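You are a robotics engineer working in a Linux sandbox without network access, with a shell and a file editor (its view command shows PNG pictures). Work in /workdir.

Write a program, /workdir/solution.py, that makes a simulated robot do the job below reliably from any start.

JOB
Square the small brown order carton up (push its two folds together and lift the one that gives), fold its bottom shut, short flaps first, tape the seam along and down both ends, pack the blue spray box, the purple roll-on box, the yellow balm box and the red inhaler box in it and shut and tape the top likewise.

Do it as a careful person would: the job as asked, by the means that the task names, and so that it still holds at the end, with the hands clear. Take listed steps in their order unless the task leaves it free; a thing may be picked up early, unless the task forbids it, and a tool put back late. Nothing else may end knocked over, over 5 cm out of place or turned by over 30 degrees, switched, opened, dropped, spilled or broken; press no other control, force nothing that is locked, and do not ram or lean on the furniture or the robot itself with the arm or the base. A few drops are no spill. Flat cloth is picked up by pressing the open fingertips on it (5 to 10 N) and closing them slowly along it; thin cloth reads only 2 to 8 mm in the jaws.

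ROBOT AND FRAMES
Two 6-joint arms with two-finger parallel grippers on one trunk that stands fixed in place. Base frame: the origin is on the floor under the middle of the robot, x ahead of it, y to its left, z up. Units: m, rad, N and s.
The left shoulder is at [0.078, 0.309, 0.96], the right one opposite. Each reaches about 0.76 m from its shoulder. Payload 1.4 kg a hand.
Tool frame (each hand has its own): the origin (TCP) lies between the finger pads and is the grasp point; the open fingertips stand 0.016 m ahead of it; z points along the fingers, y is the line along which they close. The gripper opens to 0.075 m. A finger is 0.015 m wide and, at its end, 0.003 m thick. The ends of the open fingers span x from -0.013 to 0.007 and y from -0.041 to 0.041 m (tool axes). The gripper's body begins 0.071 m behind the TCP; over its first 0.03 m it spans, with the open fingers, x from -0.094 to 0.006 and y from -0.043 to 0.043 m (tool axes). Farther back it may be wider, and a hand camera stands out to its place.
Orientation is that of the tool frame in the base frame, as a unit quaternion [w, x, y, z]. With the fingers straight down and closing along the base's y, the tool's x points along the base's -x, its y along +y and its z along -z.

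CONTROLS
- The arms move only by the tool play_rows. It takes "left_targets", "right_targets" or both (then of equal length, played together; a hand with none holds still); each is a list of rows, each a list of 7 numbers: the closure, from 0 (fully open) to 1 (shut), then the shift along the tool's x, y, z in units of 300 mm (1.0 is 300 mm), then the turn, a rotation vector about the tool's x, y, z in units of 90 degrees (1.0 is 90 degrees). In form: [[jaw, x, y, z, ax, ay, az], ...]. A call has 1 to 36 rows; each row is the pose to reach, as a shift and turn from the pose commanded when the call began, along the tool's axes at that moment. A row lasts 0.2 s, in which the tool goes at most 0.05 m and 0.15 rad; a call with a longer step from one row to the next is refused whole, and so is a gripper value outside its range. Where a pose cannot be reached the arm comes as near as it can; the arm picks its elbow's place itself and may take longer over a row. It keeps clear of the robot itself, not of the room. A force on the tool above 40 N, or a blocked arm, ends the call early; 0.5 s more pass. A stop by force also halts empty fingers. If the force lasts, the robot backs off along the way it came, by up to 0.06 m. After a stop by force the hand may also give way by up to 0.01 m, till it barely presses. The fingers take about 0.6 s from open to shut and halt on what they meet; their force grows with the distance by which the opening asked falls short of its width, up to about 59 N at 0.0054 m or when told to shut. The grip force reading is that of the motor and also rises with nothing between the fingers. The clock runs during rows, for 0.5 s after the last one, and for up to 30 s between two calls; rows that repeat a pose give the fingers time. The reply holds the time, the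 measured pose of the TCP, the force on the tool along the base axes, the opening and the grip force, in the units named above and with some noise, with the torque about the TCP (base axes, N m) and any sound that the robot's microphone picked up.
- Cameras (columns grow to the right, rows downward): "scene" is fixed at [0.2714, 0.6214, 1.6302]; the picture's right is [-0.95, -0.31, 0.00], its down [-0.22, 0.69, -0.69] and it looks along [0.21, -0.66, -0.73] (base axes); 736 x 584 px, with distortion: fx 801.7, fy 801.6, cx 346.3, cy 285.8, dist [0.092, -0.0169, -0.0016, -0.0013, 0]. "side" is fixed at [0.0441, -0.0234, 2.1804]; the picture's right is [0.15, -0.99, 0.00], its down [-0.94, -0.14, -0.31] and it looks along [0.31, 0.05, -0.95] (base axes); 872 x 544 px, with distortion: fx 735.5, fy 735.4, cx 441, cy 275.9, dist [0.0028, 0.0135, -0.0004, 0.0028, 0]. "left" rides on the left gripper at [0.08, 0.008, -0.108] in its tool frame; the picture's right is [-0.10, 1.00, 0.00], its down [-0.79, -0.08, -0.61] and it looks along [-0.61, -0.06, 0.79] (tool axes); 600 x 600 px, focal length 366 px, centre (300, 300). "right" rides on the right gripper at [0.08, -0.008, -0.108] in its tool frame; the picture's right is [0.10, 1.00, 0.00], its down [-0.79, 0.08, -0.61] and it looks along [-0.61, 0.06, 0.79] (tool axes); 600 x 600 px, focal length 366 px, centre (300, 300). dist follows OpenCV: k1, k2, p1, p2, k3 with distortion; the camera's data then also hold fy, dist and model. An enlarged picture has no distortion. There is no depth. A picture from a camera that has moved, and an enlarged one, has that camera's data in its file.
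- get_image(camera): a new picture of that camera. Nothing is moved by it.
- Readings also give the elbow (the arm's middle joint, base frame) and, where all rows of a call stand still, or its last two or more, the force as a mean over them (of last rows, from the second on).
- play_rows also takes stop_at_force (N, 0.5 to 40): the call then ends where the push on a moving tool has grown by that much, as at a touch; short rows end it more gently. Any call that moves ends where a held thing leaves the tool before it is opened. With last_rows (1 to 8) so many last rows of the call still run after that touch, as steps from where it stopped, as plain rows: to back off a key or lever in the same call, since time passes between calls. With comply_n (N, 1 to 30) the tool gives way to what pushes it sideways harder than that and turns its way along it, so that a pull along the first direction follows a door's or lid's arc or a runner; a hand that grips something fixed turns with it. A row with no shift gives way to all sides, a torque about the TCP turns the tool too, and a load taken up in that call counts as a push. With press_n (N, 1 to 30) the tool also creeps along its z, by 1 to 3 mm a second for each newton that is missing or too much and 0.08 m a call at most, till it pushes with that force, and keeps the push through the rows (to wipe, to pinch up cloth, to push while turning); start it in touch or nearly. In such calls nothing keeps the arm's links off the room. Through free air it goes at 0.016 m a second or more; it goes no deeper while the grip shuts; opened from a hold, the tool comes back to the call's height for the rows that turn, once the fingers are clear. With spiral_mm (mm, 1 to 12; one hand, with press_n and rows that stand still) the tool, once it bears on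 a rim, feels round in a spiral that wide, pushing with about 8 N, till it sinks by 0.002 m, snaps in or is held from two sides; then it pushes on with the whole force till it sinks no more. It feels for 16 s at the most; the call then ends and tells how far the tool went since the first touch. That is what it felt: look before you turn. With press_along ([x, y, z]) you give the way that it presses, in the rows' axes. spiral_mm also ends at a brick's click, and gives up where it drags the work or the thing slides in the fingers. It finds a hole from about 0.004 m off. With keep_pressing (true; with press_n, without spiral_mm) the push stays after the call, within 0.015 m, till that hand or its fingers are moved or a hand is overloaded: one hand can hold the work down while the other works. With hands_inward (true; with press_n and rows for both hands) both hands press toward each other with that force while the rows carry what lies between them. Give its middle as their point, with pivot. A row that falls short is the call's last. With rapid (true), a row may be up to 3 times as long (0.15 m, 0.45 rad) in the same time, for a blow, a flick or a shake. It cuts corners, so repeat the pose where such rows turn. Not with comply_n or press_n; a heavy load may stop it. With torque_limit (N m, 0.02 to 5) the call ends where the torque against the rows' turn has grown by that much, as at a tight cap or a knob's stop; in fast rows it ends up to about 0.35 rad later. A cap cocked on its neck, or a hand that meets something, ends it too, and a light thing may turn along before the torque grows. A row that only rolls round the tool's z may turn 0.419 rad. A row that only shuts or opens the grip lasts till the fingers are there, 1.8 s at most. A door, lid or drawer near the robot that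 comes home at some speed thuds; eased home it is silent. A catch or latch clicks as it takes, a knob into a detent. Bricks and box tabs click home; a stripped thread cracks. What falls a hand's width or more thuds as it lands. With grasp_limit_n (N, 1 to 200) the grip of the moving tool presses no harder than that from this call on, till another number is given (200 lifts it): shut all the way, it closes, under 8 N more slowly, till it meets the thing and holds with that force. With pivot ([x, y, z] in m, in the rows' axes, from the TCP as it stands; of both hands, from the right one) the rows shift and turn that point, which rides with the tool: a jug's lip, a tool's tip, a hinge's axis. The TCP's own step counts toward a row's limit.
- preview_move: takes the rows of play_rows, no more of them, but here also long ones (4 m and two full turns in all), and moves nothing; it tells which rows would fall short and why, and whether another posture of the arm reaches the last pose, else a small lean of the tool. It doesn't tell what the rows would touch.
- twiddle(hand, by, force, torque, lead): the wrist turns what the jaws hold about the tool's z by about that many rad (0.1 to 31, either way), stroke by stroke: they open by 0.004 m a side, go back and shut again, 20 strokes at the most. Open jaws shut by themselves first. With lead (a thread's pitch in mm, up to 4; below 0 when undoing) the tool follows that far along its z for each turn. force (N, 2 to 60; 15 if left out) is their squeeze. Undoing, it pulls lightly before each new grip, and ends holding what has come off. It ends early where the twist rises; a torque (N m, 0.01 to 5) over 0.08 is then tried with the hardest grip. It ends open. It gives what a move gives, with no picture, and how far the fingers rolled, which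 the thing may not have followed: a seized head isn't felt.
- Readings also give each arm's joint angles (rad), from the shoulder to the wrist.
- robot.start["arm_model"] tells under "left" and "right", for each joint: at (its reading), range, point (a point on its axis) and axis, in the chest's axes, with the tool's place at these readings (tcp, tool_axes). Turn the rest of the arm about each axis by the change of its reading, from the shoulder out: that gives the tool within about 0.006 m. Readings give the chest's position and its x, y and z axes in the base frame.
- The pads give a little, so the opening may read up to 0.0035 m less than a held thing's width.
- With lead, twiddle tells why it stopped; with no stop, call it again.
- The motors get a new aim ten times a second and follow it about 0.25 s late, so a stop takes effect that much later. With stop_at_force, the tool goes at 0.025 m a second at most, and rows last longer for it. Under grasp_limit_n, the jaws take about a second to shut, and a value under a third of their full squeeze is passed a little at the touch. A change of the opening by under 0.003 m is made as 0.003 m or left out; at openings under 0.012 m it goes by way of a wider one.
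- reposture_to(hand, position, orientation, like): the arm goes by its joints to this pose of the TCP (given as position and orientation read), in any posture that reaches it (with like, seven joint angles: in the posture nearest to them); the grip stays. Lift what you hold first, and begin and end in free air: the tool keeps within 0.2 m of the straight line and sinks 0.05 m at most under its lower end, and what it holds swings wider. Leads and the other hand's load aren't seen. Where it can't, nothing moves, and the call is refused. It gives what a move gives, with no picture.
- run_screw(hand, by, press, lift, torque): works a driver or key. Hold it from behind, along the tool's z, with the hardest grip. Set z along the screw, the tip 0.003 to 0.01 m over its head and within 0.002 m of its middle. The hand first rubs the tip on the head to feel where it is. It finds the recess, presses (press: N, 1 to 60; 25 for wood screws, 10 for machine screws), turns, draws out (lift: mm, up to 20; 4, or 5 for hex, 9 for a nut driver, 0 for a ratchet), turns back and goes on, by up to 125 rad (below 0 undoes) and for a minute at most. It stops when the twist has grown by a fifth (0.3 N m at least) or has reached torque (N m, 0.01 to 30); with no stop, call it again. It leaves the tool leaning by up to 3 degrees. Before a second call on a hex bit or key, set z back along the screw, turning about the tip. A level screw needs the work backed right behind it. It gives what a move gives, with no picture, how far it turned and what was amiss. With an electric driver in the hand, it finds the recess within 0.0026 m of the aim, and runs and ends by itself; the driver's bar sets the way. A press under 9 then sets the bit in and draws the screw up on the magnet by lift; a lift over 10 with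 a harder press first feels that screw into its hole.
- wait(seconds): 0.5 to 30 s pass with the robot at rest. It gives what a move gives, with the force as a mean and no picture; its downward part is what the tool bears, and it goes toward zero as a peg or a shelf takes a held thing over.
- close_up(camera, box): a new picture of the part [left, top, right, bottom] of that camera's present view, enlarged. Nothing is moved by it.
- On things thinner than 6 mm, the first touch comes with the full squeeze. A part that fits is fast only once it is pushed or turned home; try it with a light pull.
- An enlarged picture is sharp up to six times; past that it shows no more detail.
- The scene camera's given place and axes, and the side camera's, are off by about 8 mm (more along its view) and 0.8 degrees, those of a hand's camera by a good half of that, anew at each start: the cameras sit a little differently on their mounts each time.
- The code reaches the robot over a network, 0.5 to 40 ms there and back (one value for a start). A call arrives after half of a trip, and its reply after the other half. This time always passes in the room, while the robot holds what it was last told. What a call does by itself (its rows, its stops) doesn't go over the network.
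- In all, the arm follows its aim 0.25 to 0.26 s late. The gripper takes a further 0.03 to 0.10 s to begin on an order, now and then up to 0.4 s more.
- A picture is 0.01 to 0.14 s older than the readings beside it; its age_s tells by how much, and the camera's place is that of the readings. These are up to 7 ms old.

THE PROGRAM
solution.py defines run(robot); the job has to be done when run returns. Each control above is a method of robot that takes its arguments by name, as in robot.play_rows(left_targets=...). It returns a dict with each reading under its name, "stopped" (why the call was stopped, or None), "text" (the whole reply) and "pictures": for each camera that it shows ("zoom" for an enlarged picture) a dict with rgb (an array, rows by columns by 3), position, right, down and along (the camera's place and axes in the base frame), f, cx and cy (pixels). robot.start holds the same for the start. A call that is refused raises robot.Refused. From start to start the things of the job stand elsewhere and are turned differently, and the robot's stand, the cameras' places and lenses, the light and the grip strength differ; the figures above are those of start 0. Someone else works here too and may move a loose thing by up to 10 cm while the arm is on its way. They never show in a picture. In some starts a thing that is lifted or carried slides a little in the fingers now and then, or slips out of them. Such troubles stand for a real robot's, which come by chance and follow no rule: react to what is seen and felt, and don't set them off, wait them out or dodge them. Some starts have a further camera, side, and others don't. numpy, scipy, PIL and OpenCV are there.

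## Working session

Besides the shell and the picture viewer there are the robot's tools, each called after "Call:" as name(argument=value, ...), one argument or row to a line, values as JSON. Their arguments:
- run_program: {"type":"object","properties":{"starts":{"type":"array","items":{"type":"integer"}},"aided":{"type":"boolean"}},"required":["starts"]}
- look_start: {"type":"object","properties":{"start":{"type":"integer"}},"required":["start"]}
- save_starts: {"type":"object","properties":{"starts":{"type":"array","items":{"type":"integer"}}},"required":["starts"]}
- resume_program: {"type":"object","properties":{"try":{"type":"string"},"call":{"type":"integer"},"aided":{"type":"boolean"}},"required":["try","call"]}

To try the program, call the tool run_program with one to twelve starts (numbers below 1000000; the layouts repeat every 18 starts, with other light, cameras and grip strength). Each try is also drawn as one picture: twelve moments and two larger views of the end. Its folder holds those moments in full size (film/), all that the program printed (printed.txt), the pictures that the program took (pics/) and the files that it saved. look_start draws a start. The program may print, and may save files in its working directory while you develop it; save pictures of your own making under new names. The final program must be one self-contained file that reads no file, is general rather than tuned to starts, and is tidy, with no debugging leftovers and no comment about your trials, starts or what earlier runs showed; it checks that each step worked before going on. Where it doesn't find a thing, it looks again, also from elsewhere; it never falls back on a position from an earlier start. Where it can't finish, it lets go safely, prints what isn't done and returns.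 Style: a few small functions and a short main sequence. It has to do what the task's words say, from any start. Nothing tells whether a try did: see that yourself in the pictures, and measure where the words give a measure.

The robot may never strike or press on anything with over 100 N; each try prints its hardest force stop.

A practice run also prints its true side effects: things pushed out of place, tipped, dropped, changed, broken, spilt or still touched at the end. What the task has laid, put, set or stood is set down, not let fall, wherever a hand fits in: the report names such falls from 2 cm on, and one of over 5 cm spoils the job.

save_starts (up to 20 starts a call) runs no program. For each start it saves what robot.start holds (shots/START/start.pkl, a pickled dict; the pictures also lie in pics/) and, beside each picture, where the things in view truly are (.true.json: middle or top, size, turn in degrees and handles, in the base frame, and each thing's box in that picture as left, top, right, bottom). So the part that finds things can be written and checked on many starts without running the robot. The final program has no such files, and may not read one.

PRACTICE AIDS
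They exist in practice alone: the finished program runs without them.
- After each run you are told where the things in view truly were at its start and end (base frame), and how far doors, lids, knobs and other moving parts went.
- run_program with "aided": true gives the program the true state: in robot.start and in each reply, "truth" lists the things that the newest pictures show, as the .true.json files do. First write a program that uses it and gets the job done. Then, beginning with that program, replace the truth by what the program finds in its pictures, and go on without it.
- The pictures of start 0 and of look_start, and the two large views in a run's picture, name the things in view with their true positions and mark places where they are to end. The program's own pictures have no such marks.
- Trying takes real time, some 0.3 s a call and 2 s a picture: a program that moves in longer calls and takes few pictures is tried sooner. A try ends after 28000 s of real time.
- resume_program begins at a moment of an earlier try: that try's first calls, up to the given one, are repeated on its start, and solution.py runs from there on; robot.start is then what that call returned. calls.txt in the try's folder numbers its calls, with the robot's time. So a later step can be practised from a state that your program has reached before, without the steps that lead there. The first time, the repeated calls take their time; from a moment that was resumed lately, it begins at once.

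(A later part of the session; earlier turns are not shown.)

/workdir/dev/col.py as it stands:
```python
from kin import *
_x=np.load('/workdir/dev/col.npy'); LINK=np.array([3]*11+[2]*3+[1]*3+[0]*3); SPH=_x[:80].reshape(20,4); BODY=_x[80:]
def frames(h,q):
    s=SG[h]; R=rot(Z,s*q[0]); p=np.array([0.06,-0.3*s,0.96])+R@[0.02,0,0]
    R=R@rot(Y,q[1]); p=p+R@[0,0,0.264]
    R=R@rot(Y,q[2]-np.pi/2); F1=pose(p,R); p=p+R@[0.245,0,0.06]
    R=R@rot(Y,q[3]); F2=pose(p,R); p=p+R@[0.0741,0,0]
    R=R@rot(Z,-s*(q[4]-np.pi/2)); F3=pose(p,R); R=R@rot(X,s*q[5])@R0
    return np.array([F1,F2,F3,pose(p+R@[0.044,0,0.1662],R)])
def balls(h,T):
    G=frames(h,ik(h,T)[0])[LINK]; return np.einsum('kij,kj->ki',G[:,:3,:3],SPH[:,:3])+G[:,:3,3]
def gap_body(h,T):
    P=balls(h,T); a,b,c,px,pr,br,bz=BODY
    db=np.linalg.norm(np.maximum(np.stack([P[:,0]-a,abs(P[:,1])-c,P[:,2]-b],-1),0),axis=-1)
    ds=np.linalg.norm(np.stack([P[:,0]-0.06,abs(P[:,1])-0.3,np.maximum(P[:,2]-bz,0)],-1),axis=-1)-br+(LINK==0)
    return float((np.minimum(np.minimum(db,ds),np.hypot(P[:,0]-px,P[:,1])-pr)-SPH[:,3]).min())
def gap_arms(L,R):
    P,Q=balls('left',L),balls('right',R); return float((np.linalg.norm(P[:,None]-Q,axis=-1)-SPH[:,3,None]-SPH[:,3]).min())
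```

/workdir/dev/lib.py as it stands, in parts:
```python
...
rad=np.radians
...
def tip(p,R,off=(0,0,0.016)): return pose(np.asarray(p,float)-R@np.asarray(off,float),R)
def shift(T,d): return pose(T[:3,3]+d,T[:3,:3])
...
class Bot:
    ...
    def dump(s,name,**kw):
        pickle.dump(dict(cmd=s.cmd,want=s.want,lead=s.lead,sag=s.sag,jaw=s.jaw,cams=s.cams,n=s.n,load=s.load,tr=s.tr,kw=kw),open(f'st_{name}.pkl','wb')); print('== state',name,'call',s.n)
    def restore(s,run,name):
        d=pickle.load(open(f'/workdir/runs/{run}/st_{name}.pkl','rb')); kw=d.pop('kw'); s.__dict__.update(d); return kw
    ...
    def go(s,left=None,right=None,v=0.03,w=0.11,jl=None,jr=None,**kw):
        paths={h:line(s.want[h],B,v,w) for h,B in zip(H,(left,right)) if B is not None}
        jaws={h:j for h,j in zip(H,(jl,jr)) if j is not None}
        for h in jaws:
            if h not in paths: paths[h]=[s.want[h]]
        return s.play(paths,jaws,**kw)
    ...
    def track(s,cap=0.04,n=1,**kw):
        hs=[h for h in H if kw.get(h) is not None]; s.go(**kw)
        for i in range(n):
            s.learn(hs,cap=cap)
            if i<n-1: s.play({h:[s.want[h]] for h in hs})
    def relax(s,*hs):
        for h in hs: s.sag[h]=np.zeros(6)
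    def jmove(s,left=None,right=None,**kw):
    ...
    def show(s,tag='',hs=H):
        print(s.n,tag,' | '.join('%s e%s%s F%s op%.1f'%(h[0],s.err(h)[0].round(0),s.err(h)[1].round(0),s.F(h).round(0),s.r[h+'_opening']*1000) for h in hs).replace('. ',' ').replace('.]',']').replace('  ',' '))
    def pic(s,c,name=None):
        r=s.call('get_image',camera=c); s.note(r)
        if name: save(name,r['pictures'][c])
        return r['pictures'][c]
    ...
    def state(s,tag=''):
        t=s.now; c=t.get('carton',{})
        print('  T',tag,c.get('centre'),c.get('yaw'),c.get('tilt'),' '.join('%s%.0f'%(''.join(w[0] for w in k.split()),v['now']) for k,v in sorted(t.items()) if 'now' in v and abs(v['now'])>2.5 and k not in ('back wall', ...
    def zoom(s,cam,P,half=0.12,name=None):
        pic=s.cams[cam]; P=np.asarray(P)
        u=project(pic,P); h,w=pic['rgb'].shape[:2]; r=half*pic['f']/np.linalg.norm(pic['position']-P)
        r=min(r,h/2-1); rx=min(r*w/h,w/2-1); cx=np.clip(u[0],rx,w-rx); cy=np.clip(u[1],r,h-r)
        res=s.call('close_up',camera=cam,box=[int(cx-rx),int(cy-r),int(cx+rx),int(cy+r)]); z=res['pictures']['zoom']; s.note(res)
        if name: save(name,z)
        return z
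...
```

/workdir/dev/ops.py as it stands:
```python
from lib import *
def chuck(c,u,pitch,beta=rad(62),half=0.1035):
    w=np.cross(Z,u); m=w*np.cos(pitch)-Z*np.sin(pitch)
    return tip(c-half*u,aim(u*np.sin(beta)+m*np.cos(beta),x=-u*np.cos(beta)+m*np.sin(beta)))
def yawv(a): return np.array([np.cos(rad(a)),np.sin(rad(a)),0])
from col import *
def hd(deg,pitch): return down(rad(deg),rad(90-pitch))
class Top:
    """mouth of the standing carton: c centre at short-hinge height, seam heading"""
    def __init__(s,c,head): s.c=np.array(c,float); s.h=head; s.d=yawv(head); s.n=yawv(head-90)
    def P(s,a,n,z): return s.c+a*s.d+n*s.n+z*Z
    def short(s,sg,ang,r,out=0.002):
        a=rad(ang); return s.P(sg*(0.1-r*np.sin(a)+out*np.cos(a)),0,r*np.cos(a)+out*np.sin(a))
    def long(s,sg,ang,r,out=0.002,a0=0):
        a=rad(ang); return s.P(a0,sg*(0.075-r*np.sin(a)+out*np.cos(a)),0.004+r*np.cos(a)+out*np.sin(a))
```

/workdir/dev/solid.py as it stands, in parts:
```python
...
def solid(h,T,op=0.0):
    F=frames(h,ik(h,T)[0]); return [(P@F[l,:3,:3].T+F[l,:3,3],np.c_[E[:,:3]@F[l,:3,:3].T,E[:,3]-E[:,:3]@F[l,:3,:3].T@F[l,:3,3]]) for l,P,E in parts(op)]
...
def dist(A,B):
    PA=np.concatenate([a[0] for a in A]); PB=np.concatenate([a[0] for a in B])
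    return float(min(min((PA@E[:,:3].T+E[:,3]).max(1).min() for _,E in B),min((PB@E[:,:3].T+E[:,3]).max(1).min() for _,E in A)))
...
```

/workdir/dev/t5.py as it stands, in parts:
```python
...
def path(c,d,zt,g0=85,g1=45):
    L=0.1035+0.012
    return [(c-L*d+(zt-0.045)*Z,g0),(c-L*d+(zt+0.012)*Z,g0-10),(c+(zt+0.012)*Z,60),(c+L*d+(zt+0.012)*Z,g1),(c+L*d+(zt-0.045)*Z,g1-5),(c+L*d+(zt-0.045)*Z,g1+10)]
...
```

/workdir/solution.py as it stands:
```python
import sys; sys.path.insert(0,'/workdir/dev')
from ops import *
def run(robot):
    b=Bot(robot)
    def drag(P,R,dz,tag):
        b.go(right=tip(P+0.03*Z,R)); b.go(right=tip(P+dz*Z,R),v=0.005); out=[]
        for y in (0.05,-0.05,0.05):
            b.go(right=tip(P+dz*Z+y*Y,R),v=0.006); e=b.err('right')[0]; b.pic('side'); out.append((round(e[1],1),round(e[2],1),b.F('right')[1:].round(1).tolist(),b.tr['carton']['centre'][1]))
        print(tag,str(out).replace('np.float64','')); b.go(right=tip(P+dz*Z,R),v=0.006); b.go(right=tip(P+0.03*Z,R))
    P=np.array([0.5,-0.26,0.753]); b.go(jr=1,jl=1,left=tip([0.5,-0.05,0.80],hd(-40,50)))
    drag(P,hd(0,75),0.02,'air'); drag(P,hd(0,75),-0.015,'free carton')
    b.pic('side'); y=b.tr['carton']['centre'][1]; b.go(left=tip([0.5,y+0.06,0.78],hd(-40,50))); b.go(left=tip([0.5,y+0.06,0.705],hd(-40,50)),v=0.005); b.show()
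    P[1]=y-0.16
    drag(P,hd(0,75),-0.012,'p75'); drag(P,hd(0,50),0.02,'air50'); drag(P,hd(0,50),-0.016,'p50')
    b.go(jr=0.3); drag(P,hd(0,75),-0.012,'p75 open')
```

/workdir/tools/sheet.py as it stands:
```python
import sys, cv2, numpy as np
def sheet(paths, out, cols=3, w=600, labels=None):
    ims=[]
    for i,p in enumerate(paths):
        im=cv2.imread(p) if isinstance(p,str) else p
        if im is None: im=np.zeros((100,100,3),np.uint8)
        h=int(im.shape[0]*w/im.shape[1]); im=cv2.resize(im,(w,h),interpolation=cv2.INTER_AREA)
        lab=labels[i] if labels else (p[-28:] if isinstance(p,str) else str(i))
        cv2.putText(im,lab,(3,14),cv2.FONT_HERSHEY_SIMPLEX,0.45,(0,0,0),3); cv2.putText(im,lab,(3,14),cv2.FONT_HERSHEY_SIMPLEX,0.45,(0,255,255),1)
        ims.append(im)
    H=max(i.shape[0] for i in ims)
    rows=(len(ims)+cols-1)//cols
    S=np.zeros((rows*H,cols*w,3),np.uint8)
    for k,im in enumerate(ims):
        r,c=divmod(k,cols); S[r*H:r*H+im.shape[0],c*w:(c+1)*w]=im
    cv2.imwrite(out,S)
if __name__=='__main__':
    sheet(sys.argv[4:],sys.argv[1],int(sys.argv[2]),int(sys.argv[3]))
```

```bash
cd /workdir; cat runs/026_start3/solution.py; cat runs/013_start3/solution.py; cat shots/3/pics/000_scene.true.json | head -c 6000
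```

```text
import sys; sys.path.insert(0,'/workdir/dev')
from lib import *
def run(robot):
    b=Bot(robot); b.restore('019_start3','y')
    c=np.array([0.406,-0.142,0.7435]); u=rot(Z,rad(-109))@X; w=np.cross(Z,u); a=rad(-109)
    R=aim(w*np.sin(rad(35))-Z*np.cos(rad(35)),x=-u); p=c-0.119*w-0.06*u
    b.go(left=shift(b.want['left'],0.1*Z-0.06*u)); b.jmove(left=tip(p-0.05*w+0.09*Z-0.03*u,R)); b.go(left=[tip(p-0.02*w+0.03*Z,R),tip(p+0.008*Z,R)],v=0.01); b.go(left=tip(p-0.016*Z,R),v=0.004); b.show('pin'); b.pic('side','a'); b.state()
    def P(th,r=0.11): return c+0.1*u+r*(np.cos(rad(th))*u+np.sin(rad(th))*Z)
    def V(th,t,out=0.005):
        return tip(P(th,0.122)+0.02*w+out*(np.sin(rad(th))*u-np.cos(rad(th))*Z),rot(w,rad(t))@down(a+np.pi/2,rad(10)))
    b.go(right=V(75,30,0.04))
    for th,t in ((75,30),(100,30),(120,30),(130,30),(140,30)):
        b.go(right=V(th,t),v=0.005); b.show(th); b.pic('side'); b.state()
    b.dump('x')
    b.call('wait',seconds=20)
    b.pic('side','b'); b.state()
    b.go(right=[V(th,30) for th in (130,120,110,100,90,80,70)],v=0.01); b.go(right=V(70,30,0.05)); b.pic('side'); b.state()
    b.call('wait',seconds=10); b.pic('side'); b.state()
    b.dump('y')
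import sys; sys.path.insert(0,'/workdir/dev')
from lib import *
def run(robot):
    b=Bot(robot); k=b.restore('010_start3','touched'); L0,R0,A,u,w=[k[n] for n in 'L0 R0 A u w'.split()]
    b.restore('012_start3','x')
    b.go(left=shift(L0,0.005*u),right=shift(b.want['right'],0.02*u-0.01*Z),v=0.005); b.pic('side'); b.state()
    for i in range(4):
        b.go(right=shift(b.want['right'],0.02*u),v=0.005); b.show(i); b.pic('side'); b.state()
    b.call('wait',seconds=10); b.pic('side'); b.state()
    b.dump('x')
{"time_s": 0.0, "things": [{"name": "small brown order carton", "centre": [0.395, -0.147, 0.742], "size": [0.2, 0.106, 0.004], "yaw": -108.0, "tilt": 0, "foot_top_z": [0.74, 0.743]}, {"name": "blue spray box", "centre": [0.285, 0.301, 0.757], "size": [0.128, 0.035, 0.082], "yaw": 43.0, "tilt": 90, "foot_top_z": [0.74, 0.775], "box": [364, 100, 439, 153]}, {"name": "small brown order carton inside", "top": [0.35, -0.133, 0.818], "size": [0.188, 0.138], "yaw": -108.0}, {"name": "purple roll-on box", "centre": [0.448, 0.285, 0.757], "size": [0.128, 0.035, 0.082], "yaw": -118.0, "tilt": 90, "foot_top_z": [0.74, 0.775], "box": [438, 117, 518, 182]}, {"name": "yellow balm box", "centre": [0.401, 0.141, 0.757], "size": [0.128, 0.035, 0.082], "yaw": 2.0, "tilt": 90, "foot_top_z": [0.74, 0.775], "box": [396, 166, 472, 227]}, {"name": "red inhaler box", "centre": [0.385, 0.06, 0.781], "size": [0.128, 0.035, 0.082], "yaw": 4.0, "tilt": 0, "foot_top_z": [0.74, 0.822], "box": [373, 187, 452, 248]}, {"name": "small brown order carton left bottom flap", "centre": [0.319, -0.097, 0.748], "handles": [[0.284, -0.111, 0.749]], "moves": "turns", "axis": [-0.3, -0.95, 0.03], "pivot": [0.356, -0.109, 0.748], "now": 0.0, "shut_open": [90.0, 0.0], "box": [298, 249, 386, 326]}, {"name": "small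 brown order carton front bottom flap", "centre": [0.308, -0.12, 0.742], "handles": [[0.29, -0.08, 0.742]], "moves": "turns", "axis": [0.3, 0.95, 0.0], "pivot": [0.344, -0.131, 0.742], "now": 0.0, "shut_open": [90.0, 0.0], "box": [297, 249, 351, 326]}, {"name": "small brown order carton left wall", "centre": [0.403, -0.124, 0.748], "moves": "turns", "axis": [-0.95, 0.3, 0.0], "pivot": [0.38, -0.195, 0.749], "now": 2.0, "shut_open": [90.0, 0.0], "box": [331, 270, 435, 362]}, {"name": "small brown order carton back bottom flap", "centre": [0.262, -0.262, 0.751], "handles": [[0.224, -0.284, 0.751]], "moves": "turns", "axis": [-0.3, -0.95, 0.0], "pivot": [0.299, -0.274, 0.751], "now": 0.0, "shut_open": [90.0, 0.0], "box": [208, 302, 328, 416]}, {"name": "small brown order carton right bottom flap", "centre": [0.258, -0.287, 0.744], "handles": [[0.237, -0.256, 0.744]], "moves": "turns", "axis": [0.3, 0.95, -0.03], "pivot": [0.295, -0.299, 0.744], "now": -0.0, "shut_open": [90.0, 0.0], "box": [211, 389, 243, 416]}, {"name": "small brown order carton back wall", "centre": [0.349, -0.29, 0.751], "moves": "turns", "axis": [-0.95, 0.3, 0.0], "pivot": [0.319, -0.385, 0.749], "now": 178.0, "shut_open": [90.0, 0.0], "box": [241, 325, 382, 464]}, {"name": "small brown order carton left top flap", "centre": [0.486, -0.15, 0.748], "handles": [[0.514, -0.159, 0.748]], "moves": "turns", "axis": [0.3, 0.95, -0.03], "pivot": [0.45, -0.139, 0.748], "now": 0.0, "shut_open": [90.0, 0.0], "box": [381, 301, 472, 390]}, {"name": "small brown order carton front top flap", "centre": [0.482, -0.175, 0.742], "handles": [[0.51, -0.184, 0.742]], "moves": "turns", "axis": [-0.3, -0.95, 0.0], "pivot": [0.446, -0.164, 0.742], "now": 0.0, "shut_open": [90.0, 0.0], "box": [381, 328, 473, 418]}, {"name": "small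 brown order carton right wall", "centre": [0.342, -0.314, 0.744], "moves": "turns", "axis": [-0.95, 0.3, 0.0], "pivot": [0.365, -0.243, 0.743], "now": 2.0, "shut_open": [90.0, 0.0], "box": [245, 421, 293, 463]}, {"name": "carton leaflet", "centre": [0.638, 0.12, 0.873], "size": [0.42, 0.193, 0.265], "yaw": -90.0, "tilt": 0, "foot_top_z": [0.74, 1.005], "box": [471, 49, 672, 367]}]}
```

View /workdir/start0/pics/000_scene.png

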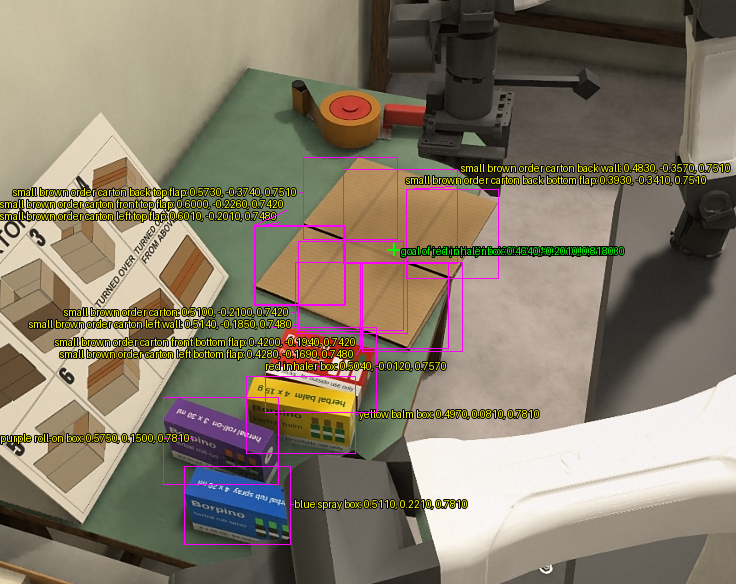

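```bash
cd /workdir; ls runs/020_start3 runs/021_start3 runs/022_start3 runs/023_start3 | tr '\n' ' '; cat runs/022_start3/solution.py; cat runs/023_start3/solution.py; ls v
```

```text
runs/020_start3: calls.txt film film.png my_g0.pkl my_g0.png my_g1.pkl my_g1.png my_g2.pkl my_g2.png pics printed.txt solution.py st_held.pkl  runs/021_start3: calls.txt film film.png my_a.pkl my_a.png my_b.pkl my_b.png my_c.pkl my_c.png my_d.pkl my_d.png my_e.pkl my_e.png pics printed.txt solution.py st_dragged.pkl st_pressed.pkl  runs/022_start3: calls.txt film film.png my_a.pkl my_a.png my_b.pkl my_b.png my_c.pkl my_c.png pics printed.txt solution.py  runs/023_start3: calls.txt film film.png my_a.pkl my_a.png my_b.pkl my_b.png my_c.pkl my_c.png pics printed.txt solution.py import sys; sys.path.insert(0,'/workdir/dev')
from gun import *
def gs(b):
    t=b.now.get('red tape gun'); print('  gun',t and (t['centre'],t['yaw'],t['tilt'],t['foot_top_z']),[ (k,v) for k,v in b.now.items() if 'tape' in k and 'gun' not in k])
def run(robot):
    b=Bot(robot); b.restore('021_start3','pressed'); g=gripT()
    d=rot(Z,rad(-8))@-X; P=np.array([0.45,-0.24,0.7525+0.012])
    T=lambda s,h,phi=-45: gun_at(P+s*d+h*Z,Z,d,phi)@g
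    b.go(right=T(0,-0.03,-15),v=0.005,w=0.03); b.show('press',['right']); print(wrench(b,'right'))
    b.go(right=T(0,-0.06,-5),v=0.005,w=0.03); b.show('press',['right']); print(wrench(b,'right')); print(b.call('wait',seconds=3)['text'])
    b.zoom('side',P,0.12,'a'); gs(b)
    b.go(right=T(0.05,-0.06,-5),v=0.005); b.show('drag',['right']); b.zoom('side',P,0.12,'b'); gs(b)
    b.go(right=T(0.05,0.03,-5),v=0.005); b.show('up',['right']); b.zoom('side',P,0.12,'c'); gs(b)
import sys; sys.path.insert(0,'/workdir/dev')
from gun import *
def gs(b):
    t=b.now.get('red tape gun'); print('  gun',t and (t['centre'],t['yaw'],t['tilt'],t['foot_top_z']),[ (k,v) for k,v in b.now.items() if 'tape' in k and 'gun' not in k])
def run(robot):
    b=Bot(robot); b.restore('021_start3','pressed'); g=gripT()
    d=rot(Z,rad(-8))@-X; P=np.array([0.45,-0.24,0.7525+0.012])
    T=lambda s,h,phi=-45: gun_at(P+s*d+h*Z,Z,d,phi)@g
    b.go(right=T(0,0.03)); P=np.array([0.425,-0.135,0.762]); d=rot(Z,rad(-6))@-X
    b.go(right=T(0,0.03,-40)); b.go(right=T(0,-0.05,-40),v=0.005); b.show('press',['right']); print(wrench(b,'right')); b.call('wait',seconds=3)
    b.zoom('side',P,0.12,'a'); gs(b)
    b.go(right=T(0.05,-0.05,-40),v=0.003); b.show('drag',['right']); b.zoom('side',P,0.12,'b'); gs(b)
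    b.go(right=T(0.05,0.03,-40),v=0.005); b.show('up',['right']); b.zoom('side',P,0.12,'c'); gs(b)
a.png
b.png
```

```bash
cd /workdir; python3 tools/sheet.py v/a.png 3 600 runs/020_start3/my_g0.png runs/020_start3/my_g1.png runs/020_start3/my_g2.png runs/022_start3/my_a.png runs/023_start3/my_a.png runs/023_start3/my_c.png
```

```text
(no output)
```

View /workdir/v/a.png

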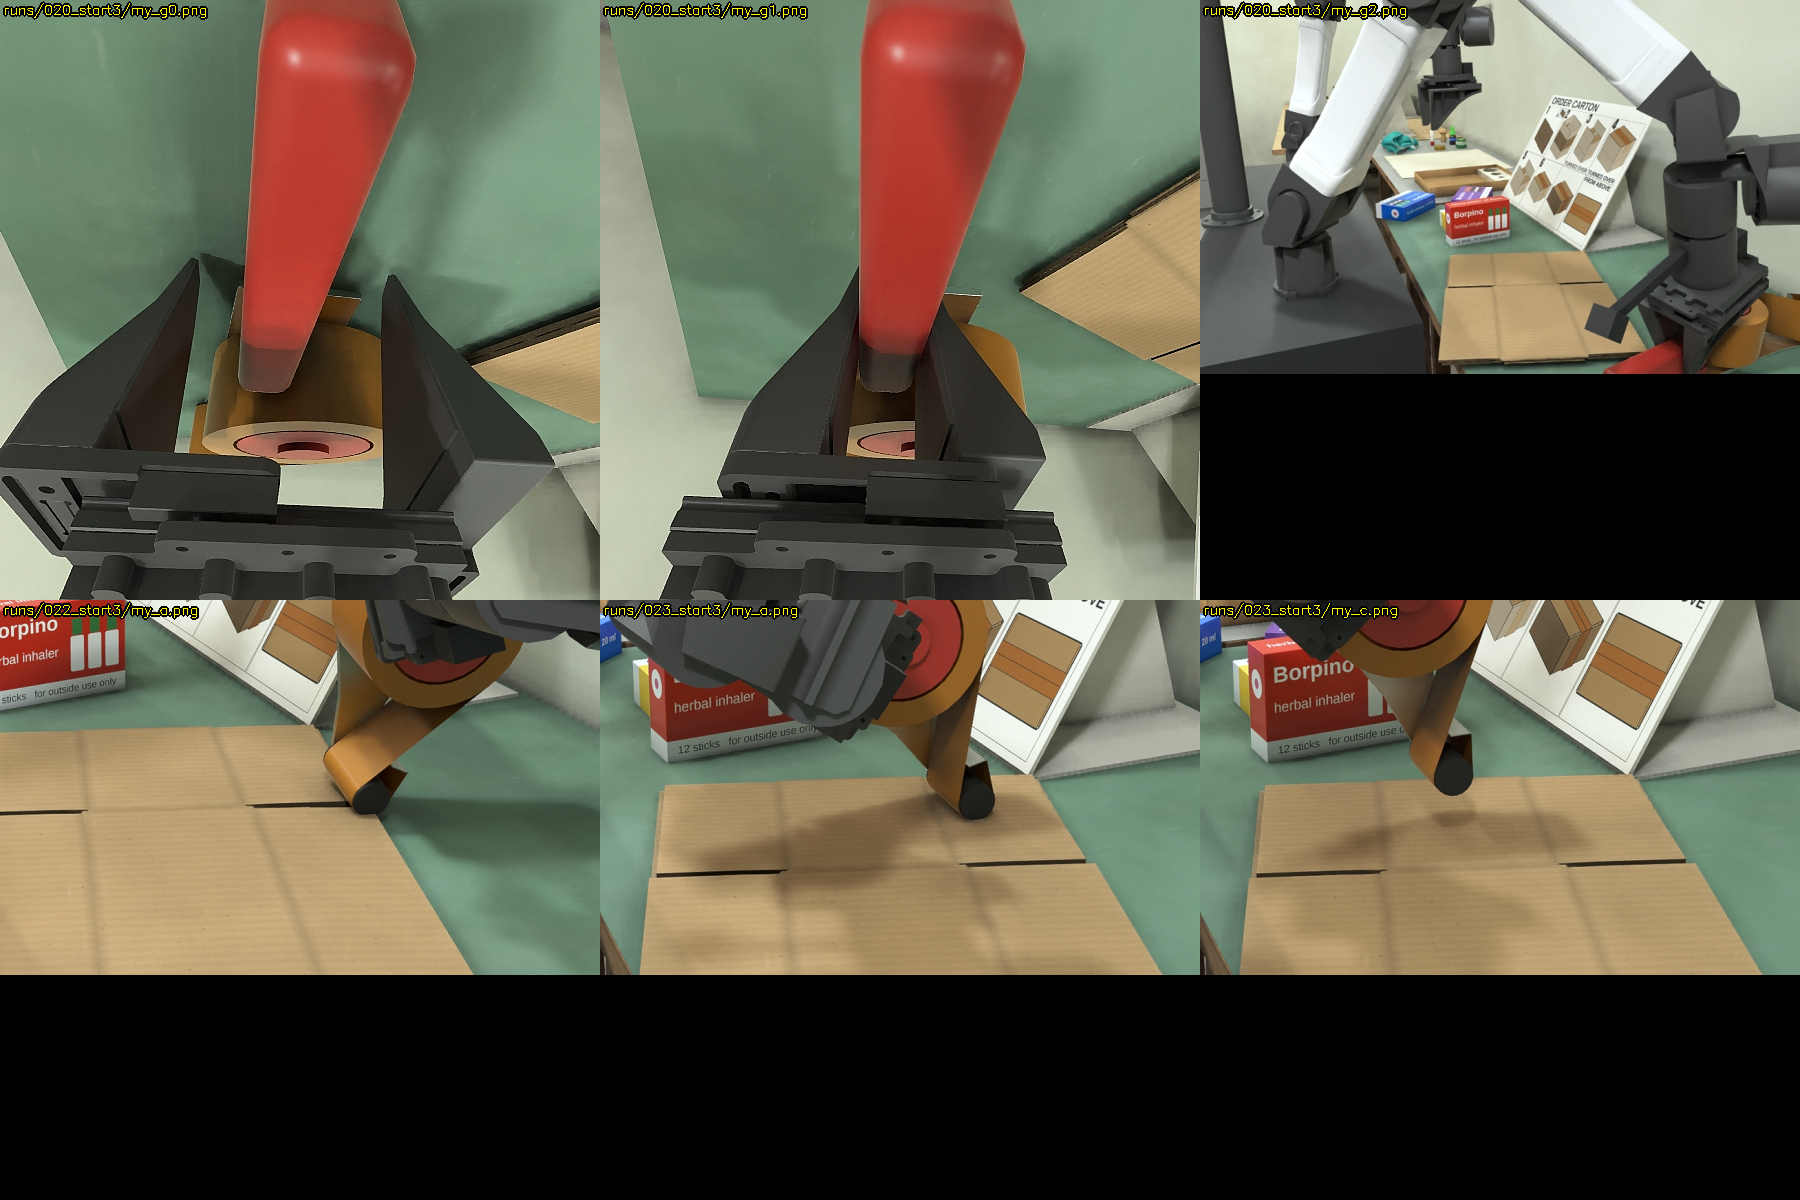

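```bash
cd /workdir; tail -5 runs/035_start3/printed.txt; cat > solution.py <<'EOF'
import sys; sys.path.insert(0,'/workdir/dev')
from ops import *
from solid import *
c=np.array([0.399,-0.068,0.918]); t=Top(c,90)
def Lf(s,a,r=0.055,out=0.006,pitch=45):
    # s=+1 left hand (near flap), -1 right hand (far flap)
    return tip(t.long(-s,a,r,out,a0=0.004*s),hd(-90*s,pitch))
def both(L,**k): return dict(left=[Lf(1,a,**k) for a in L],right=[Lf(-1,a,**k) for a in L])
def run(robot):
    b=Bot(robot); b.restore('035_start3','y'); b.pic('scene'); b.state(); print({k:v['centre'] for k,v in b.now.items() if 'wall' in k})
    b.go(left=shift(b.want['left'],0.07*Z),right=shift(b.want['right'],0.07*Z))
    b.go(left=shift(Lf(1,0,out=0.035),0.07*Z),right=shift(Lf(-1,0,out=0.035),0.07*Z)); b.track(n=2,**both([0],out=0.03)); b.pic('scene','a'); b.state(); b.dump('x')
    for a,r in ((0,0.06),(10,0.058),(20,0.056),(35,0.054),(50,0.052),(70,0.05),(90,0.05)):
        b.track(v=0.008,cap=0.035,**both([a],r=r)); b.show(a); b.pic('scene'); b.state()
        if a==35: b.zoom('side',c,0.15,'b')
    b.zoom('side',c,0.15,'c'); b.dump('y')
if __name__=='__main__':
    for a in (0,45,90): print(ik('left',Lf(1,a))[1],ik('right',Lf(-1,a))[1],gap_body('left',Lf(1,a,out=0.03)),dist(solid('left',Lf(1,a)),solid('right',Lf(-1,a))))
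EOF
python3 solution.py
```

```text
192 150 l e[ 10 -17 23][-4 -4 -1] F[ 1 -2 6] op0.0 | r e[ 5 15 16][ 4 -2 1] F[-0 3 6] op0.0
  T  [0.478, -0.072, 0.869] 90.0 90 ftf3 lbf116 lw88 rbf102 rw88
  T  [0.475, -0.073, 0.869] 90.0 90 lbf60 lw88 rbf52 rw88
  T  [0.475, -0.073, 0.869] 90.0 90 lbf60 lw88 rbf52 rw88
== state y call 199
0.910734768694663 0.3760414659998854 0.14565343779131434 0.06124954699700075
0.8805892796524308 0.5439350973496377 0.17842287027409265 -0.001343145750507535
0.9620685692344293 0.7329275636800812 0.18797706297119274 -0.00400000000000017
```

Call:
resume_program(
  try="035_start3",
  call=199,
  aided=true,
)

```text
start 3: the program crashed; ended at 626 s after 2 calls; force stops 0; side effects: none; picture: runs/041_start3/film.png
truly, at the start (base frame, m): small brown order carton middle [0.395, -0.147, 0.742], turned -108.0 degrees; blue spray box middle [0.285, 0.301, 0.757], turned 43.0 degrees; small brown order carton inside top [0.35, -0.133, 0.818], turned -108.0 degrees; purple roll-on box middle [0.448, 0.285, 0.757], turned -118.0 degrees; yellow balm box middle [0.401, 0.141, 0.757], turned 2.0 degrees; red inhaler box middle [0.385, 0.06, 0.781], turned 4.0 degrees; small brown order carton left bottom flap middle [0.319, -0.097, 0.748], turned to 0.0 degrees (shut 90.0, open 0.0); small brown order carton front bottom flap middle [0.308, -0.12, 0.742], turned to 0.0 degrees (shut 90.0, open 0.0); small brown order carton left wall middle [0.403, -0.124, 0.748], turned to 2.0 degrees (shut 90.0, open 0.0); small brown order carton back bottom flap middle [0.262, -0.262, 0.751], turned to 0.0 degrees (shut 90.0, open 0.0); small brown order carton right bottom flap middle [0.258, -0.287, 0.744], turned to -0.0 degrees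 (shut 90.0, open 0.0); small brown order carton back wall middle [0.349, -0.29, 0.751], turned to 178.0 degrees (shut 90.0, open 0.0); small brown order carton left top flap middle [0.486, -0.15, 0.748], turned to 0.0 degrees (shut 90.0, open 0.0); small brown order carton front top flap middle [0.482, -0.175, 0.742], turned to 0.0 degrees (shut 90.0, open 0.0); small brown order carton right wall middle [0.342, -0.314, 0.744], turned to 2.0 degrees (shut 90.0, open 0.0); carton leaflet middle [0.638, 0.12, 0.873], turned -90.0 degrees
truly, at the end (base frame, m): small brown order carton middle [0.475, -0.073, 0.869], turned 90.0 degrees; blue spray box middle [0.285, 0.301, 0.757], turned 43.0 degrees; small brown order carton inside top [0.399, -0.073, 0.916], turned 90.0 degrees; purple roll-on box middle [0.448, 0.285, 0.757], turned -118.0 degrees; yellow balm box middle [0.401, 0.142, 0.757], turned 2.0 degrees; red inhaler box middle [0.442, 0.303, 0.816], turned 50.0 degrees; small brown order carton left bottom flap middle [0.4, -0.139, 0.937], turned to 60.2 degrees (shut 90.0, open 0.0); small brown order carton right bottom flap middle [0.397, 0.001, 0.942], turned to 52.2 degrees (shut 90.0, open 0.0); small brown order carton front bottom flap middle [0.476, -0.073, 0.96], turned to -0.3 degrees (shut 90.0, open 0.0); small brown order carton back bottom flap middle [0.321, -0.069, 0.96], turned to -1.2 degrees (shut 90.0, open 0.0); small brown order carton left wall middle [0.399, -0.173, 0.869], turned to 87.9 degrees (shut 90.0, open 0.0); small brown order carton right wall middle [0.398, 0.031, 0.869], turned to 87.9 degrees (shut 90.0, open 0.0); small brown order carton back wall middle [0.322, -0.069, 0.869], turned to 92.1 degrees (shut 90.0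, open 0.0); small brown order carton left top flap middle [0.399, -0.172, 0.782], turned to 1.4 degrees (shut 90.0, open 0.0); small brown order carton right top flap middle [0.398, 0.031, 0.782], turned to -0.1 degrees (shut 90.0, open 0.0); small brown order carton front top flap middle [0.475, -0.073, 0.778], turned to 1.3 degrees (shut 90.0, open 0.0)
truly, parts that move: small brown order carton left bottom flap turns from 90 (shut) to 0 (open) degrees: 0 at the start, -1.4 to 115.8 on the way, 60.2 at the end; small brown order carton front bottom flap turns from 90 (shut) to 0 (open) degrees: 0 at the start, -0.3 to 0.8 on the way, -0.3 at the end; small brown order carton left wall turns from 90 (shut) to 0 (open) degrees: 2 at the start, 2 to 88.3 on the way, 87.9 at the end; small brown order carton back bottom flap turns from 90 (shut) to 0 (open) degrees: 0 at the start, -1.3 to 0 on the way, -1.2 at the end; small brown order carton right bottom flap turns from 90 (shut) to 0 (open) degrees: -0 at the start, -0 to 101.9 on the way, 52.2 at the end; small brown order carton back wall turns from 90 (shut) to 0 (open) degrees: 178 at the start, 91.7 to 178 on the way, 92.1 at the end; small brown order carton left top flap turns from 90 (shut) to 0 (open) degrees: 0 at the start, 0 to 1.4 on the way, 1.4 at the end; small brown order carton front top flap turns from 90 (shut) to 0 (open) degrees: 0 at the start, 0 to 4.5 on the way, 1.3 at the end
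  T  [0.475, -0.073, 0.869] 90.0 90 lbf60 lw88 rbf52 rw88
{'left wall': [0.399, -0.173, 0.869], 'right wall': [0.398, 0.031, 0.869], 'back wall': [0.322, -0.069, 0.869]}
Traceback (most recent call last):
  File "solution.py", line 12, in run
    b.go(left=shift(Lf(1,0,out=0.035),0.07*Z),right=shift(Lf(-1,0,out=0.035),0.07*Z)); b.track(n=2,**both([0],out=0.03)); b.pic('scene','a'); b.state(); b.dump('x')
    ~~~~^^^^^^^^^^^^^^^^^^^^^^^^^^^^^^^^^^^^^^^^^^^^^^^^^^^^^^^^^^^^^^^^^^^^^^^^^^^^^
  File "/workdir/dev/lib.py", line 77, in go
    return s.play(paths,jaws,**kw)
           ~~~~~~^^^^^^^^^^^^^^^^^
  File "/workdir/dev/lib.py", line 70, in play
    if worst[h][0]<-0.02: raise RuntimeError(f'reach {h} {worst[h]}')
                          ^^^^^^^^^^^^^^^^^^^^^^^^^^^^^^^^^^^^^^^^^^^
RuntimeError: reach right (np.float64(-0.16862269488439718), array([ 0.2824,  0.9309,  0.2402,  1.6988,  0.8243, -1.1814]))
```

```bash
cd /workdir; cat > solution.py <<'EOF'
import sys; sys.path.insert(0,'/workdir/dev')
from ops import *
from solid import *
c=np.array([0.399,-0.071,0.918]); t=Top(c,90)
def Lf(s,a,r=0.055,out=0.006,pitch=42):
    # s=+1 left hand (near flap), -1 right hand (far flap)
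    return tip(t.long(-s,a,r,out,a0=0.006*s),hd(-90 if s>0 else 80,pitch))
def both(L,**k): return dict(left=[Lf(1,a,**k) for a in L],right=[Lf(-1,a,**k) for a in L])
def run(robot):
    b=Bot(robot); b.restore('035_start3','y')
    b.go(left=shift(b.want['left'],0.06*Z+0.04*Y),right=shift(b.want['right'],0.03*Z-0.06*Y))
    b.go(left=shift(Lf(1,0,out=0.035),0.05*Z+0.05*Y),right=shift(Lf(-1,0,out=0.035),0.02*Z-0.14*Y)); b.track(n=2,**both([0],out=0.03)); b.pic('scene','a'); b.state(); b.dump('x')
    for a,r in ((0,0.06),(10,0.058),(20,0.056),(35,0.054),(50,0.052),(70,0.05),(90,0.05)):
        b.track(v=0.008,cap=0.035,**both([a],r=r)); b.show(a); b.pic('scene'); b.state()
        if a==35: b.zoom('scene',c,0.15,'b')
    b.zoom('scene',c,0.15,'c'); b.dump('y')
if __name__=='__main__':
    print(ik('right',shift(Lf(-1,0,out=0.035),0.02*Z-0.14*Y))[1])
    for a in (0,45,90): print(ik('left',Lf(1,a))[1],ik('right',Lf(-1,a,out=0.03))[1],gap_body('left',Lf(1,a,out=0.03)),dist(solid('left',Lf(1,a)),solid('right',Lf(-1,a))))
EOF
python3 solution.py
```

```text
0.14144578594651036
0.983847923546143 0.5930785907706199 0.14594822900021207 0.0633193127475199
0.9398231790470033 0.6997115692272791 0.1786733690527998 0.005699779870118271
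0.9209641489102056 0.830052474009642 0.1881601664271548 -0.003949605620063412
```

Call:
resume_program(
  try="035_start3",
  call=199,
  aided=true,
)

```text
start 3: the program ran to its end; ended at 637 s after 21 calls; force stops 0; side effects: order carton back bottom is still touched; order carton front bottom is still touched; picture: runs/042_start3/film.png
truly, at the start (base frame, m): small brown order carton middle [0.395, -0.147, 0.742], turned -108.0 degrees; blue spray box middle [0.285, 0.301, 0.757], turned 43.0 degrees; small brown order carton inside top [0.35, -0.133, 0.818], turned -108.0 degrees; purple roll-on box middle [0.448, 0.285, 0.757], turned -118.0 degrees; yellow balm box middle [0.401, 0.141, 0.757], turned 2.0 degrees; red inhaler box middle [0.385, 0.06, 0.781], turned 4.0 degrees; small brown order carton left bottom flap middle [0.319, -0.097, 0.748], turned to 0.0 degrees (shut 90.0, open 0.0); small brown order carton front bottom flap middle [0.308, -0.12, 0.742], turned to 0.0 degrees (shut 90.0, open 0.0); small brown order carton left wall middle [0.403, -0.124, 0.748], turned to 2.0 degrees (shut 90.0, open 0.0); small brown order carton back bottom flap middle [0.262, -0.262, 0.751], turned to 0.0 degrees (shut 90.0, open 0.0); small brown order carton right bottom flap middle [0.258, -0.287, 0.744], turned to -0.0 degrees (shut 90.0, open 0.0); small brown order carton back wall middle [0.349, -0.29, 0.751], turned to 178.0 degrees (shut 90.0, open 0.0); small brown order carton left top flap middle [0.486, -0.15, 0.748], turned to 0.0 degrees (shut 90.0, open 0.0); small brown order carton front top flap middle [0.482, -0.175, 0.742], turned to 0.0 degrees (shut 90.0, open 0.0); small brown order carton right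 wall middle [0.342, -0.314, 0.744], turned to 2.0 degrees (shut 90.0, open 0.0); carton leaflet middle [0.638, 0.12, 0.873], turned -90.0 degrees
truly, at the end (base frame, m): small brown order carton middle [0.5, -0.082, 0.866], turned 85.0 degrees; blue spray box middle [0.285, 0.301, 0.757], turned 43.0 degrees; small brown order carton inside top [0.424, -0.076, 0.914], turned 85.0 degrees; purple roll-on box middle [0.448, 0.285, 0.757], turned -118.0 degrees; yellow balm box middle [0.401, 0.142, 0.757], turned 2.0 degrees; red inhaler box middle [0.442, 0.303, 0.816], turned 50.0 degrees; small brown order carton back bottom flap middle [0.35, -0.071, 0.958], turned to 4.8 degrees (shut 90.0, open 0.0); small brown order carton front bottom flap middle [0.498, -0.082, 0.957], turned to 3.9 degrees (shut 90.0, open 0.0); small brown order carton left bottom flap middle [0.418, -0.145, 0.935], turned to 60.2 degrees (shut 90.0, open 0.0); small brown order carton right bottom flap middle [0.429, -0.005, 0.939], turned to 52.2 degrees (shut 90.0, open 0.0); small brown order carton back wall middle [0.347, -0.071, 0.867], turned to 89.8 degrees (shut 90.0, open 0.0); small brown order carton left wall middle [0.415, -0.178, 0.866], turned to 90.2 degrees (shut 90.0, open 0.0); small brown order carton right wall middle [0.431, 0.025, 0.867], turned to 90.2 degrees (shut 90.0, open 0.0); small brown order carton back top flap middle [0.337, -0.07, 0.777], turned to -13.9 degrees (shut 90.0, open 0.0); small brown order carton front top flap middle [0.489, -0.081, 0.776], turned to 16.3 degrees (shut 90.0, open 0.0); small brown order carton right top flap middle [0.431, 0.025, 0.779], turned to -0.1 degrees (shut 90.0, open 0.0)
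truly, parts that move: small brown order carton left bottom flap turns from 90 (shut) to 0 (open) degrees: 0 at the start, 0 to 60.2 on the way, 60.2 at the end; small brown order carton front bottom flap turns from 90 (shut) to 0 (open) degrees: 0 at the start, -0.3 to 4.5 on the way, 3.9 at the end; small brown order carton left wall turns from 90 (shut) to 0 (open) degrees: 2 at the start, 2 to 90.2 on the way, 90.2 at the end; small brown order carton back bottom flap turns from 90 (shut) to 0 (open) degrees: 0 at the start, -1.2 to 4.8 on the way, 4.8 at the end; small brown order carton right bottom flap turns from 90 (shut) to 0 (open) degrees: -0 at the start, -0 to 52.2 on the way, 52.2 at the end; small brown order carton back wall turns from 90 (shut) to 0 (open) degrees: 178 at the start, 89.8 to 178 on the way, 89.8 at the end; small brown order carton left top flap turns from 90 (shut) to 0 (open) degrees: 0 at the start, 0 to 1.4 on the way, 1.4 at the end; small brown order carton front top flap turns from 90 (shut) to 0 (open) degrees: 0 at the start, 0 to 16.3 on the way, 16.3 at the end
  T  [0.475, -0.073, 0.869] 90.0 90 lbf60 lw88 rbf52 rw88
== state x call 204
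205 0 l e[-1 -1 2][-0 -1 0] F[-6 4 -3] op0.0 | r e[ 5 -2 2][ 0 -1 -1] F[9 0 2] op0.0
  T  [0.475, -0.073, 0.869] 90.0 90 lbf60 lw88 rbf52 rw88
207 10 l e[-6 -1 4][-0 1 -1] F[-7 4 -2] op0.0 | r e[ 8 -1 4][-0 -2 -1] F[10 -0 2] op0.0
  T  [0.474, -0.073, 0.869] 89.0 90 bbf4 fbf4 lbf60 lw89 rbf52 rw89
209 20 l e[-13 -1  7][-1 2 -1] F[-11  5  0] op0.0 | r e[17 -1 9][ 0 -4 -1] F[11 -0 3] op0.0
  T  [0.475, -0.074, 0.869] 88.0 90 bbf4 fbf4 lbf60 lw90 rbf52 rw90
211 35 l e[-20 -2 14][-2 4 -2] F[-14  7  5] op0.0 | r e[30 -5 16][ 0 -8 -2] F[16 -3 4] op0.0
  T  [0.478, -0.078, 0.869] 86.0 90 bbf5 fbf4 lbf60 lw90 rbf52 rw90
214 50 l e[-24 -3 23][-3 4 -2] F[-19 10 12] op0.0 | r e[44 -7 26][ 0 -12 -2] F[17 -2 5] op0.0
  T  [0.482, -0.081, 0.869] 85.0 90 bbf5 fbf4 ftf3 lbf60 lw90 rbf52 rw90
216 70 l e[-30 -3 33][-3 5 -3] F[-14  9 23] op0.0 | r e[55 -6 42][ 1 -16 -3] F[17 -3 8] op0.0
  T  [0.485, -0.081, 0.869] 85.0 90 bbf5 btf-3 fbf4 ftf5 lbf60 lw90 rbf52 rw90
218 90 l e[-23 -8 44][-5 3 -2] F[-14 11 25] op0.0 | r e[71 -5 59][ 2 -20 -3] F[16 -2 9] op0.0
  T  [0.499, -0.082, 0.866] 85.0 90 bbf5 btf-13 fbf4 ftf16 lbf60 lw90 rbf52 rw90
== state y call 220
```

```bash
cd /workdir
cat > solution.py <<'EOF'
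import sys; sys.path.insert(0,'/workdir/dev')
from ops import *
from solid import *
c=np.array([0.399,-0.071,0.918]); t=Top(c,90)
def SL(a,r=0.04,out=0.004): return tip(t.short(1,a,r,out)+0.02*t.n,hd(-90,30))
def HO(a,z,n=-0.035): return tip(t.P(a,n,z),hd(0,76))
def FL(beta,dz=0,dn=0):
    R=hd(-55,30); s=0.028
    if beta<=50: return tip(t.long(1,beta,0.076,0,a0=0.08)+dz*Z+dn*t.n,R,(0.006,0,0.016-s))
    return tip(t.long(1,beta,0.055,0.002,a0=0.06)+dz*Z+dn*t.n,R,(0.006,0,0.016))
def run(robot):
    b=Bot(robot); b.restore('035_start3','y')
    def see(tag,name=None):
        b.show(tag); b.zoom('scene',c,0.16,name); b.state()
    b.go(left=SL(40,0.05,0.015),right=shift(b.want['right'],0.05*Z-0.03*Y))
    b.jmove(right=HO(-0.06,0.1),jaws={'right':0.0}); b.track(left=[SL(70),SL(95)],v=0.008); b.track(right=HO(-0.024,0.065),n=2); see('pre','a')
    b.track(right=HO(-0.024,0.012),v=0.008); see('dn'); b.track(right=HO(0,0.012),v=0.008); b.go(right=HO(0,-0.006),v=0.005); see('hold','b')
    b.relax('left'); b.go(left=shift(SL(95),0.04*Z+0.06*Y),v=0.015); see('off'); b.dump('x')
    b.go(left=[shift(FL(0),0.03*Z+0.04*Y),FL(0,0.02)]); b.track(left=FL(0,0.01),n=2); see('edge','c')
    for be,dz,dn in ((0,-0.006,0),(15,-0.008,-0.005),(30,-0.008,-0.005),(50,-0.006,0),(70,-0.006,0),(90,-0.018,0)):
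        b.go(left=FL(be,dz,dn),v=0.006); see(be,'d' if be==30 else 'e' if be==90 else None)
    b.dump('y')
if __name__=='__main__':
    for nm,L,R in [('a',SL(95),HO(0,0)),('b',SL(95),HO(-0.024,0.065))]+[(be,FL(be),HO(0,0)) for be in (0,30,50,70,90)]:
        print(nm,round(ik('left',L)[1],2),round(ik('right',R)[1],2),round(gap_body('right',R),3),round(dist(solid('left',L),solid('right',R,0.075)),3))
    print(ik('right',HO(-0.06,0.1))[1])
EOF
python3 solution.py
```

```text
a 0.64 0.51 0.172 0.007
b 0.64 0.28 0.233 0.039
0 1.16 0.51 0.172 -0.01
30 1.14 0.51 0.172 -0.007
50 1.02 0.51 0.172 -0.004
70 0.96 0.51 0.172 -0.004
90 0.9 0.51 0.172 -0.004
0.1699064566674433
```

```bash
cd /workdir; cat > dev/t7.py <<'EOF'
from ops import *
from solid import *
c=np.array([0.399,-0.071,0.918]); t=Top(c,90)
def HO(a,z,n,p): return tip(t.P(a,n,z),hd(0,p))
def FL(beta,h,p,a0,roll=0,s=0.028):
    R=hd(h,p)@rot(Z,rad(roll))
    return tip(t.long(1,beta,0.076,0,a0=a0),R,(0.006,0,0.016-s))
for n,p in ((-0.035,76),(-0.045,85)):
  S=solid('right',HO(0,0,n,p),0.075)
  for h in (-55,-65,-75):
    for pl in (20,30):
      for a0 in (0.08,0.09):
        print(n,h,pl,a0,[round(dist(solid('left',FL(be,h,pl,a0)),S),3) for be in (0,30,50,65,90)])
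L=solid('left',FL(0,-55,30,0.08)); S=solid('right',HO(0,0,-0.035,76),0.075)
print([(i,j,round(dist([a],[b]),3)) for i,a in enumerate(L) for j,b in enumerate(S) if dist([a],[b])<0.01])
EOF
cd dev; python3 t7.py
```

```text
-0.035 -55 20 0.08 [-0.008, 0.002, 0.0, 0.002, 0.007]
-0.035 -55 20 0.09 [-0.002, 0.008, 0.009, 0.011, 0.015]
-0.035 -55 30 0.08 [-0.01, -0.007, -0.004, -0.004, -0.003]
-0.035 -55 30 0.09 [-0.004, -0.0, 0.005, 0.006, 0.006]
-0.035 -65 20 0.08 [-0.003, -0.001, -0.001, 0.002, 0.008]
-0.035 -65 20 0.09 [0.005, 0.006, 0.009, 0.011, 0.017]
-0.035 -65 30 0.08 [-0.007, -0.004, -0.005, -0.004, -0.002]
-0.035 -65 30 0.09 [-0.001, 0.002, 0.004, 0.006, 0.008]
-0.035 -75 20 0.08 [0.003, -0.003, -0.001, 0.003, 0.01]
-0.035 -75 20 0.09 [0.011, 0.006, 0.008, 0.011, 0.017]
-0.035 -75 30 0.08 [-0.004, -0.005, -0.006, -0.004, -0.0]
-0.035 -75 30 0.09 [0.002, 0.002, 0.004, 0.006, 0.009]
-0.045 -55 20 0.08 [-0.002, 0.0, -0.002, 0.001, 0.006]
-0.045 -55 20 0.09 [0.004, 0.006, 0.008, 0.01, 0.014]
-0.045 -55 30 0.08 [-0.018, -0.009, -0.005, -0.003, -0.003]
-0.045 -55 30 0.09 [-0.011, -0.003, 0.005, 0.005, 0.006]
-0.045 -65 20 0.08 [0.001, -0.003, -0.003, 0.001, 0.007]
-0.045 -65 20 0.09 [0.007, 0.004, 0.006, 0.01, 0.016]
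-0.045 -65 30 0.08 [-0.011, -0.008, -0.005, -0.004, -0.002]
-0.045 -65 30 0.09 [-0.003, -0.003, 0.004, 0.005, 0.008]
-0.045 -75 20 0.08 [0.002, -0.003, -0.003, 0.001, 0.009]
-0.045 -75 20 0.09 [0.008, 0.003, 0.006, 0.01, 0.017]
-0.045 -75 30 0.08 [-0.007, -0.009, -0.006, -0.004, -0.001]
-0.045 -75 30 0.09 [0.002, -0.004, 0.004, 0.005, 0.008]
[(1, 6, 0.01), (2, 6, -0.01)]
```

```bash
cd /workdir; cat > solution.py <<'EOF'
import sys; sys.path.insert(0,'/workdir/dev')
from ops import *
from solid import *
c=np.array([0.399,-0.071,0.918]); t=Top(c,90)
def SL(a,r=0.04,out=0.004): return tip(t.short(1,a,r,out)+0.02*t.n,hd(-90,25))
def HO(a,z,n=-0.03): return tip(t.P(a,n,z),hd(0,76))
def FL(beta,r,out=0.004): return tip(t.long(1,beta,r,out,a0=0.075),hd(-92,20))
def run(robot):
    b=Bot(robot); b.restore('035_start3','y')
    def see(tag,name=None):
        b.show(tag); b.zoom('scene',c,0.16,name); b.state()
    b.go(left=SL(40,0.05,0.015),right=shift(b.want['right'],0.05*Z-0.03*Y))
    b.jmove(right=HO(-0.06,0.1),jaws={'right':0.0}); b.track(left=[SL(70),SL(95)],v=0.008); b.track(right=HO(-0.024,0.065),n=2); see('pre','a')
    b.track(right=HO(-0.024,0.012),v=0.008); see('dn'); b.track(right=HO(0,0.012),v=0.008); b.go(right=HO(0,-0.006),v=0.005); see('hold','b')
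    b.relax('left'); b.go(left=shift(SL(95),0.04*Z+0.08*Y),v=0.015); see('off'); b.dump('x')
    b.go(left=shift(FL(0,0.068,0.025),0.06*Y)); b.track(left=FL(0,0.068,0.02),n=2); see('edge','c')
    for be,r,o in ((0,0.068,0),(15,0.064,-0.006),(30,0.06,-0.008),(50,0.056,-0.008),(70,0.052,-0.008),(90,0.05,-0.015)):
        b.go(left=FL(be,r,o),v=0.006); see(be,'d' if be==30 else 'e' if be==90 else None)
    b.dump('y')
if __name__=='__main__':
    for nm,L,R in [('a',SL(95),HO(0,0)),('b',SL(95),HO(-0.024,0.065))]+[(be,FL(be,0.06),HO(0,0)) for be in (0,30,50,70,90)]:
        print(nm,round(ik('left',L)[1],2),round(ik('right',R)[1],2),round(gap_body('right',R),3),round(dist(solid('left',L),solid('right',R,0.075)),3))
    print(ik('right',HO(-0.06,0.1))[1])
EOF
python3 solution.py
```

```text
a 0.57 0.51 0.174 0.014
b 0.57 0.28 0.234 0.048
0 0.41 0.51 0.174 0.028
30 0.43 0.51 0.174 0.021
50 0.44 0.51 0.174 0.022
70 0.44 0.51 0.174 0.025
90 0.44 0.51 0.174 0.03
0.16564140709664144
```

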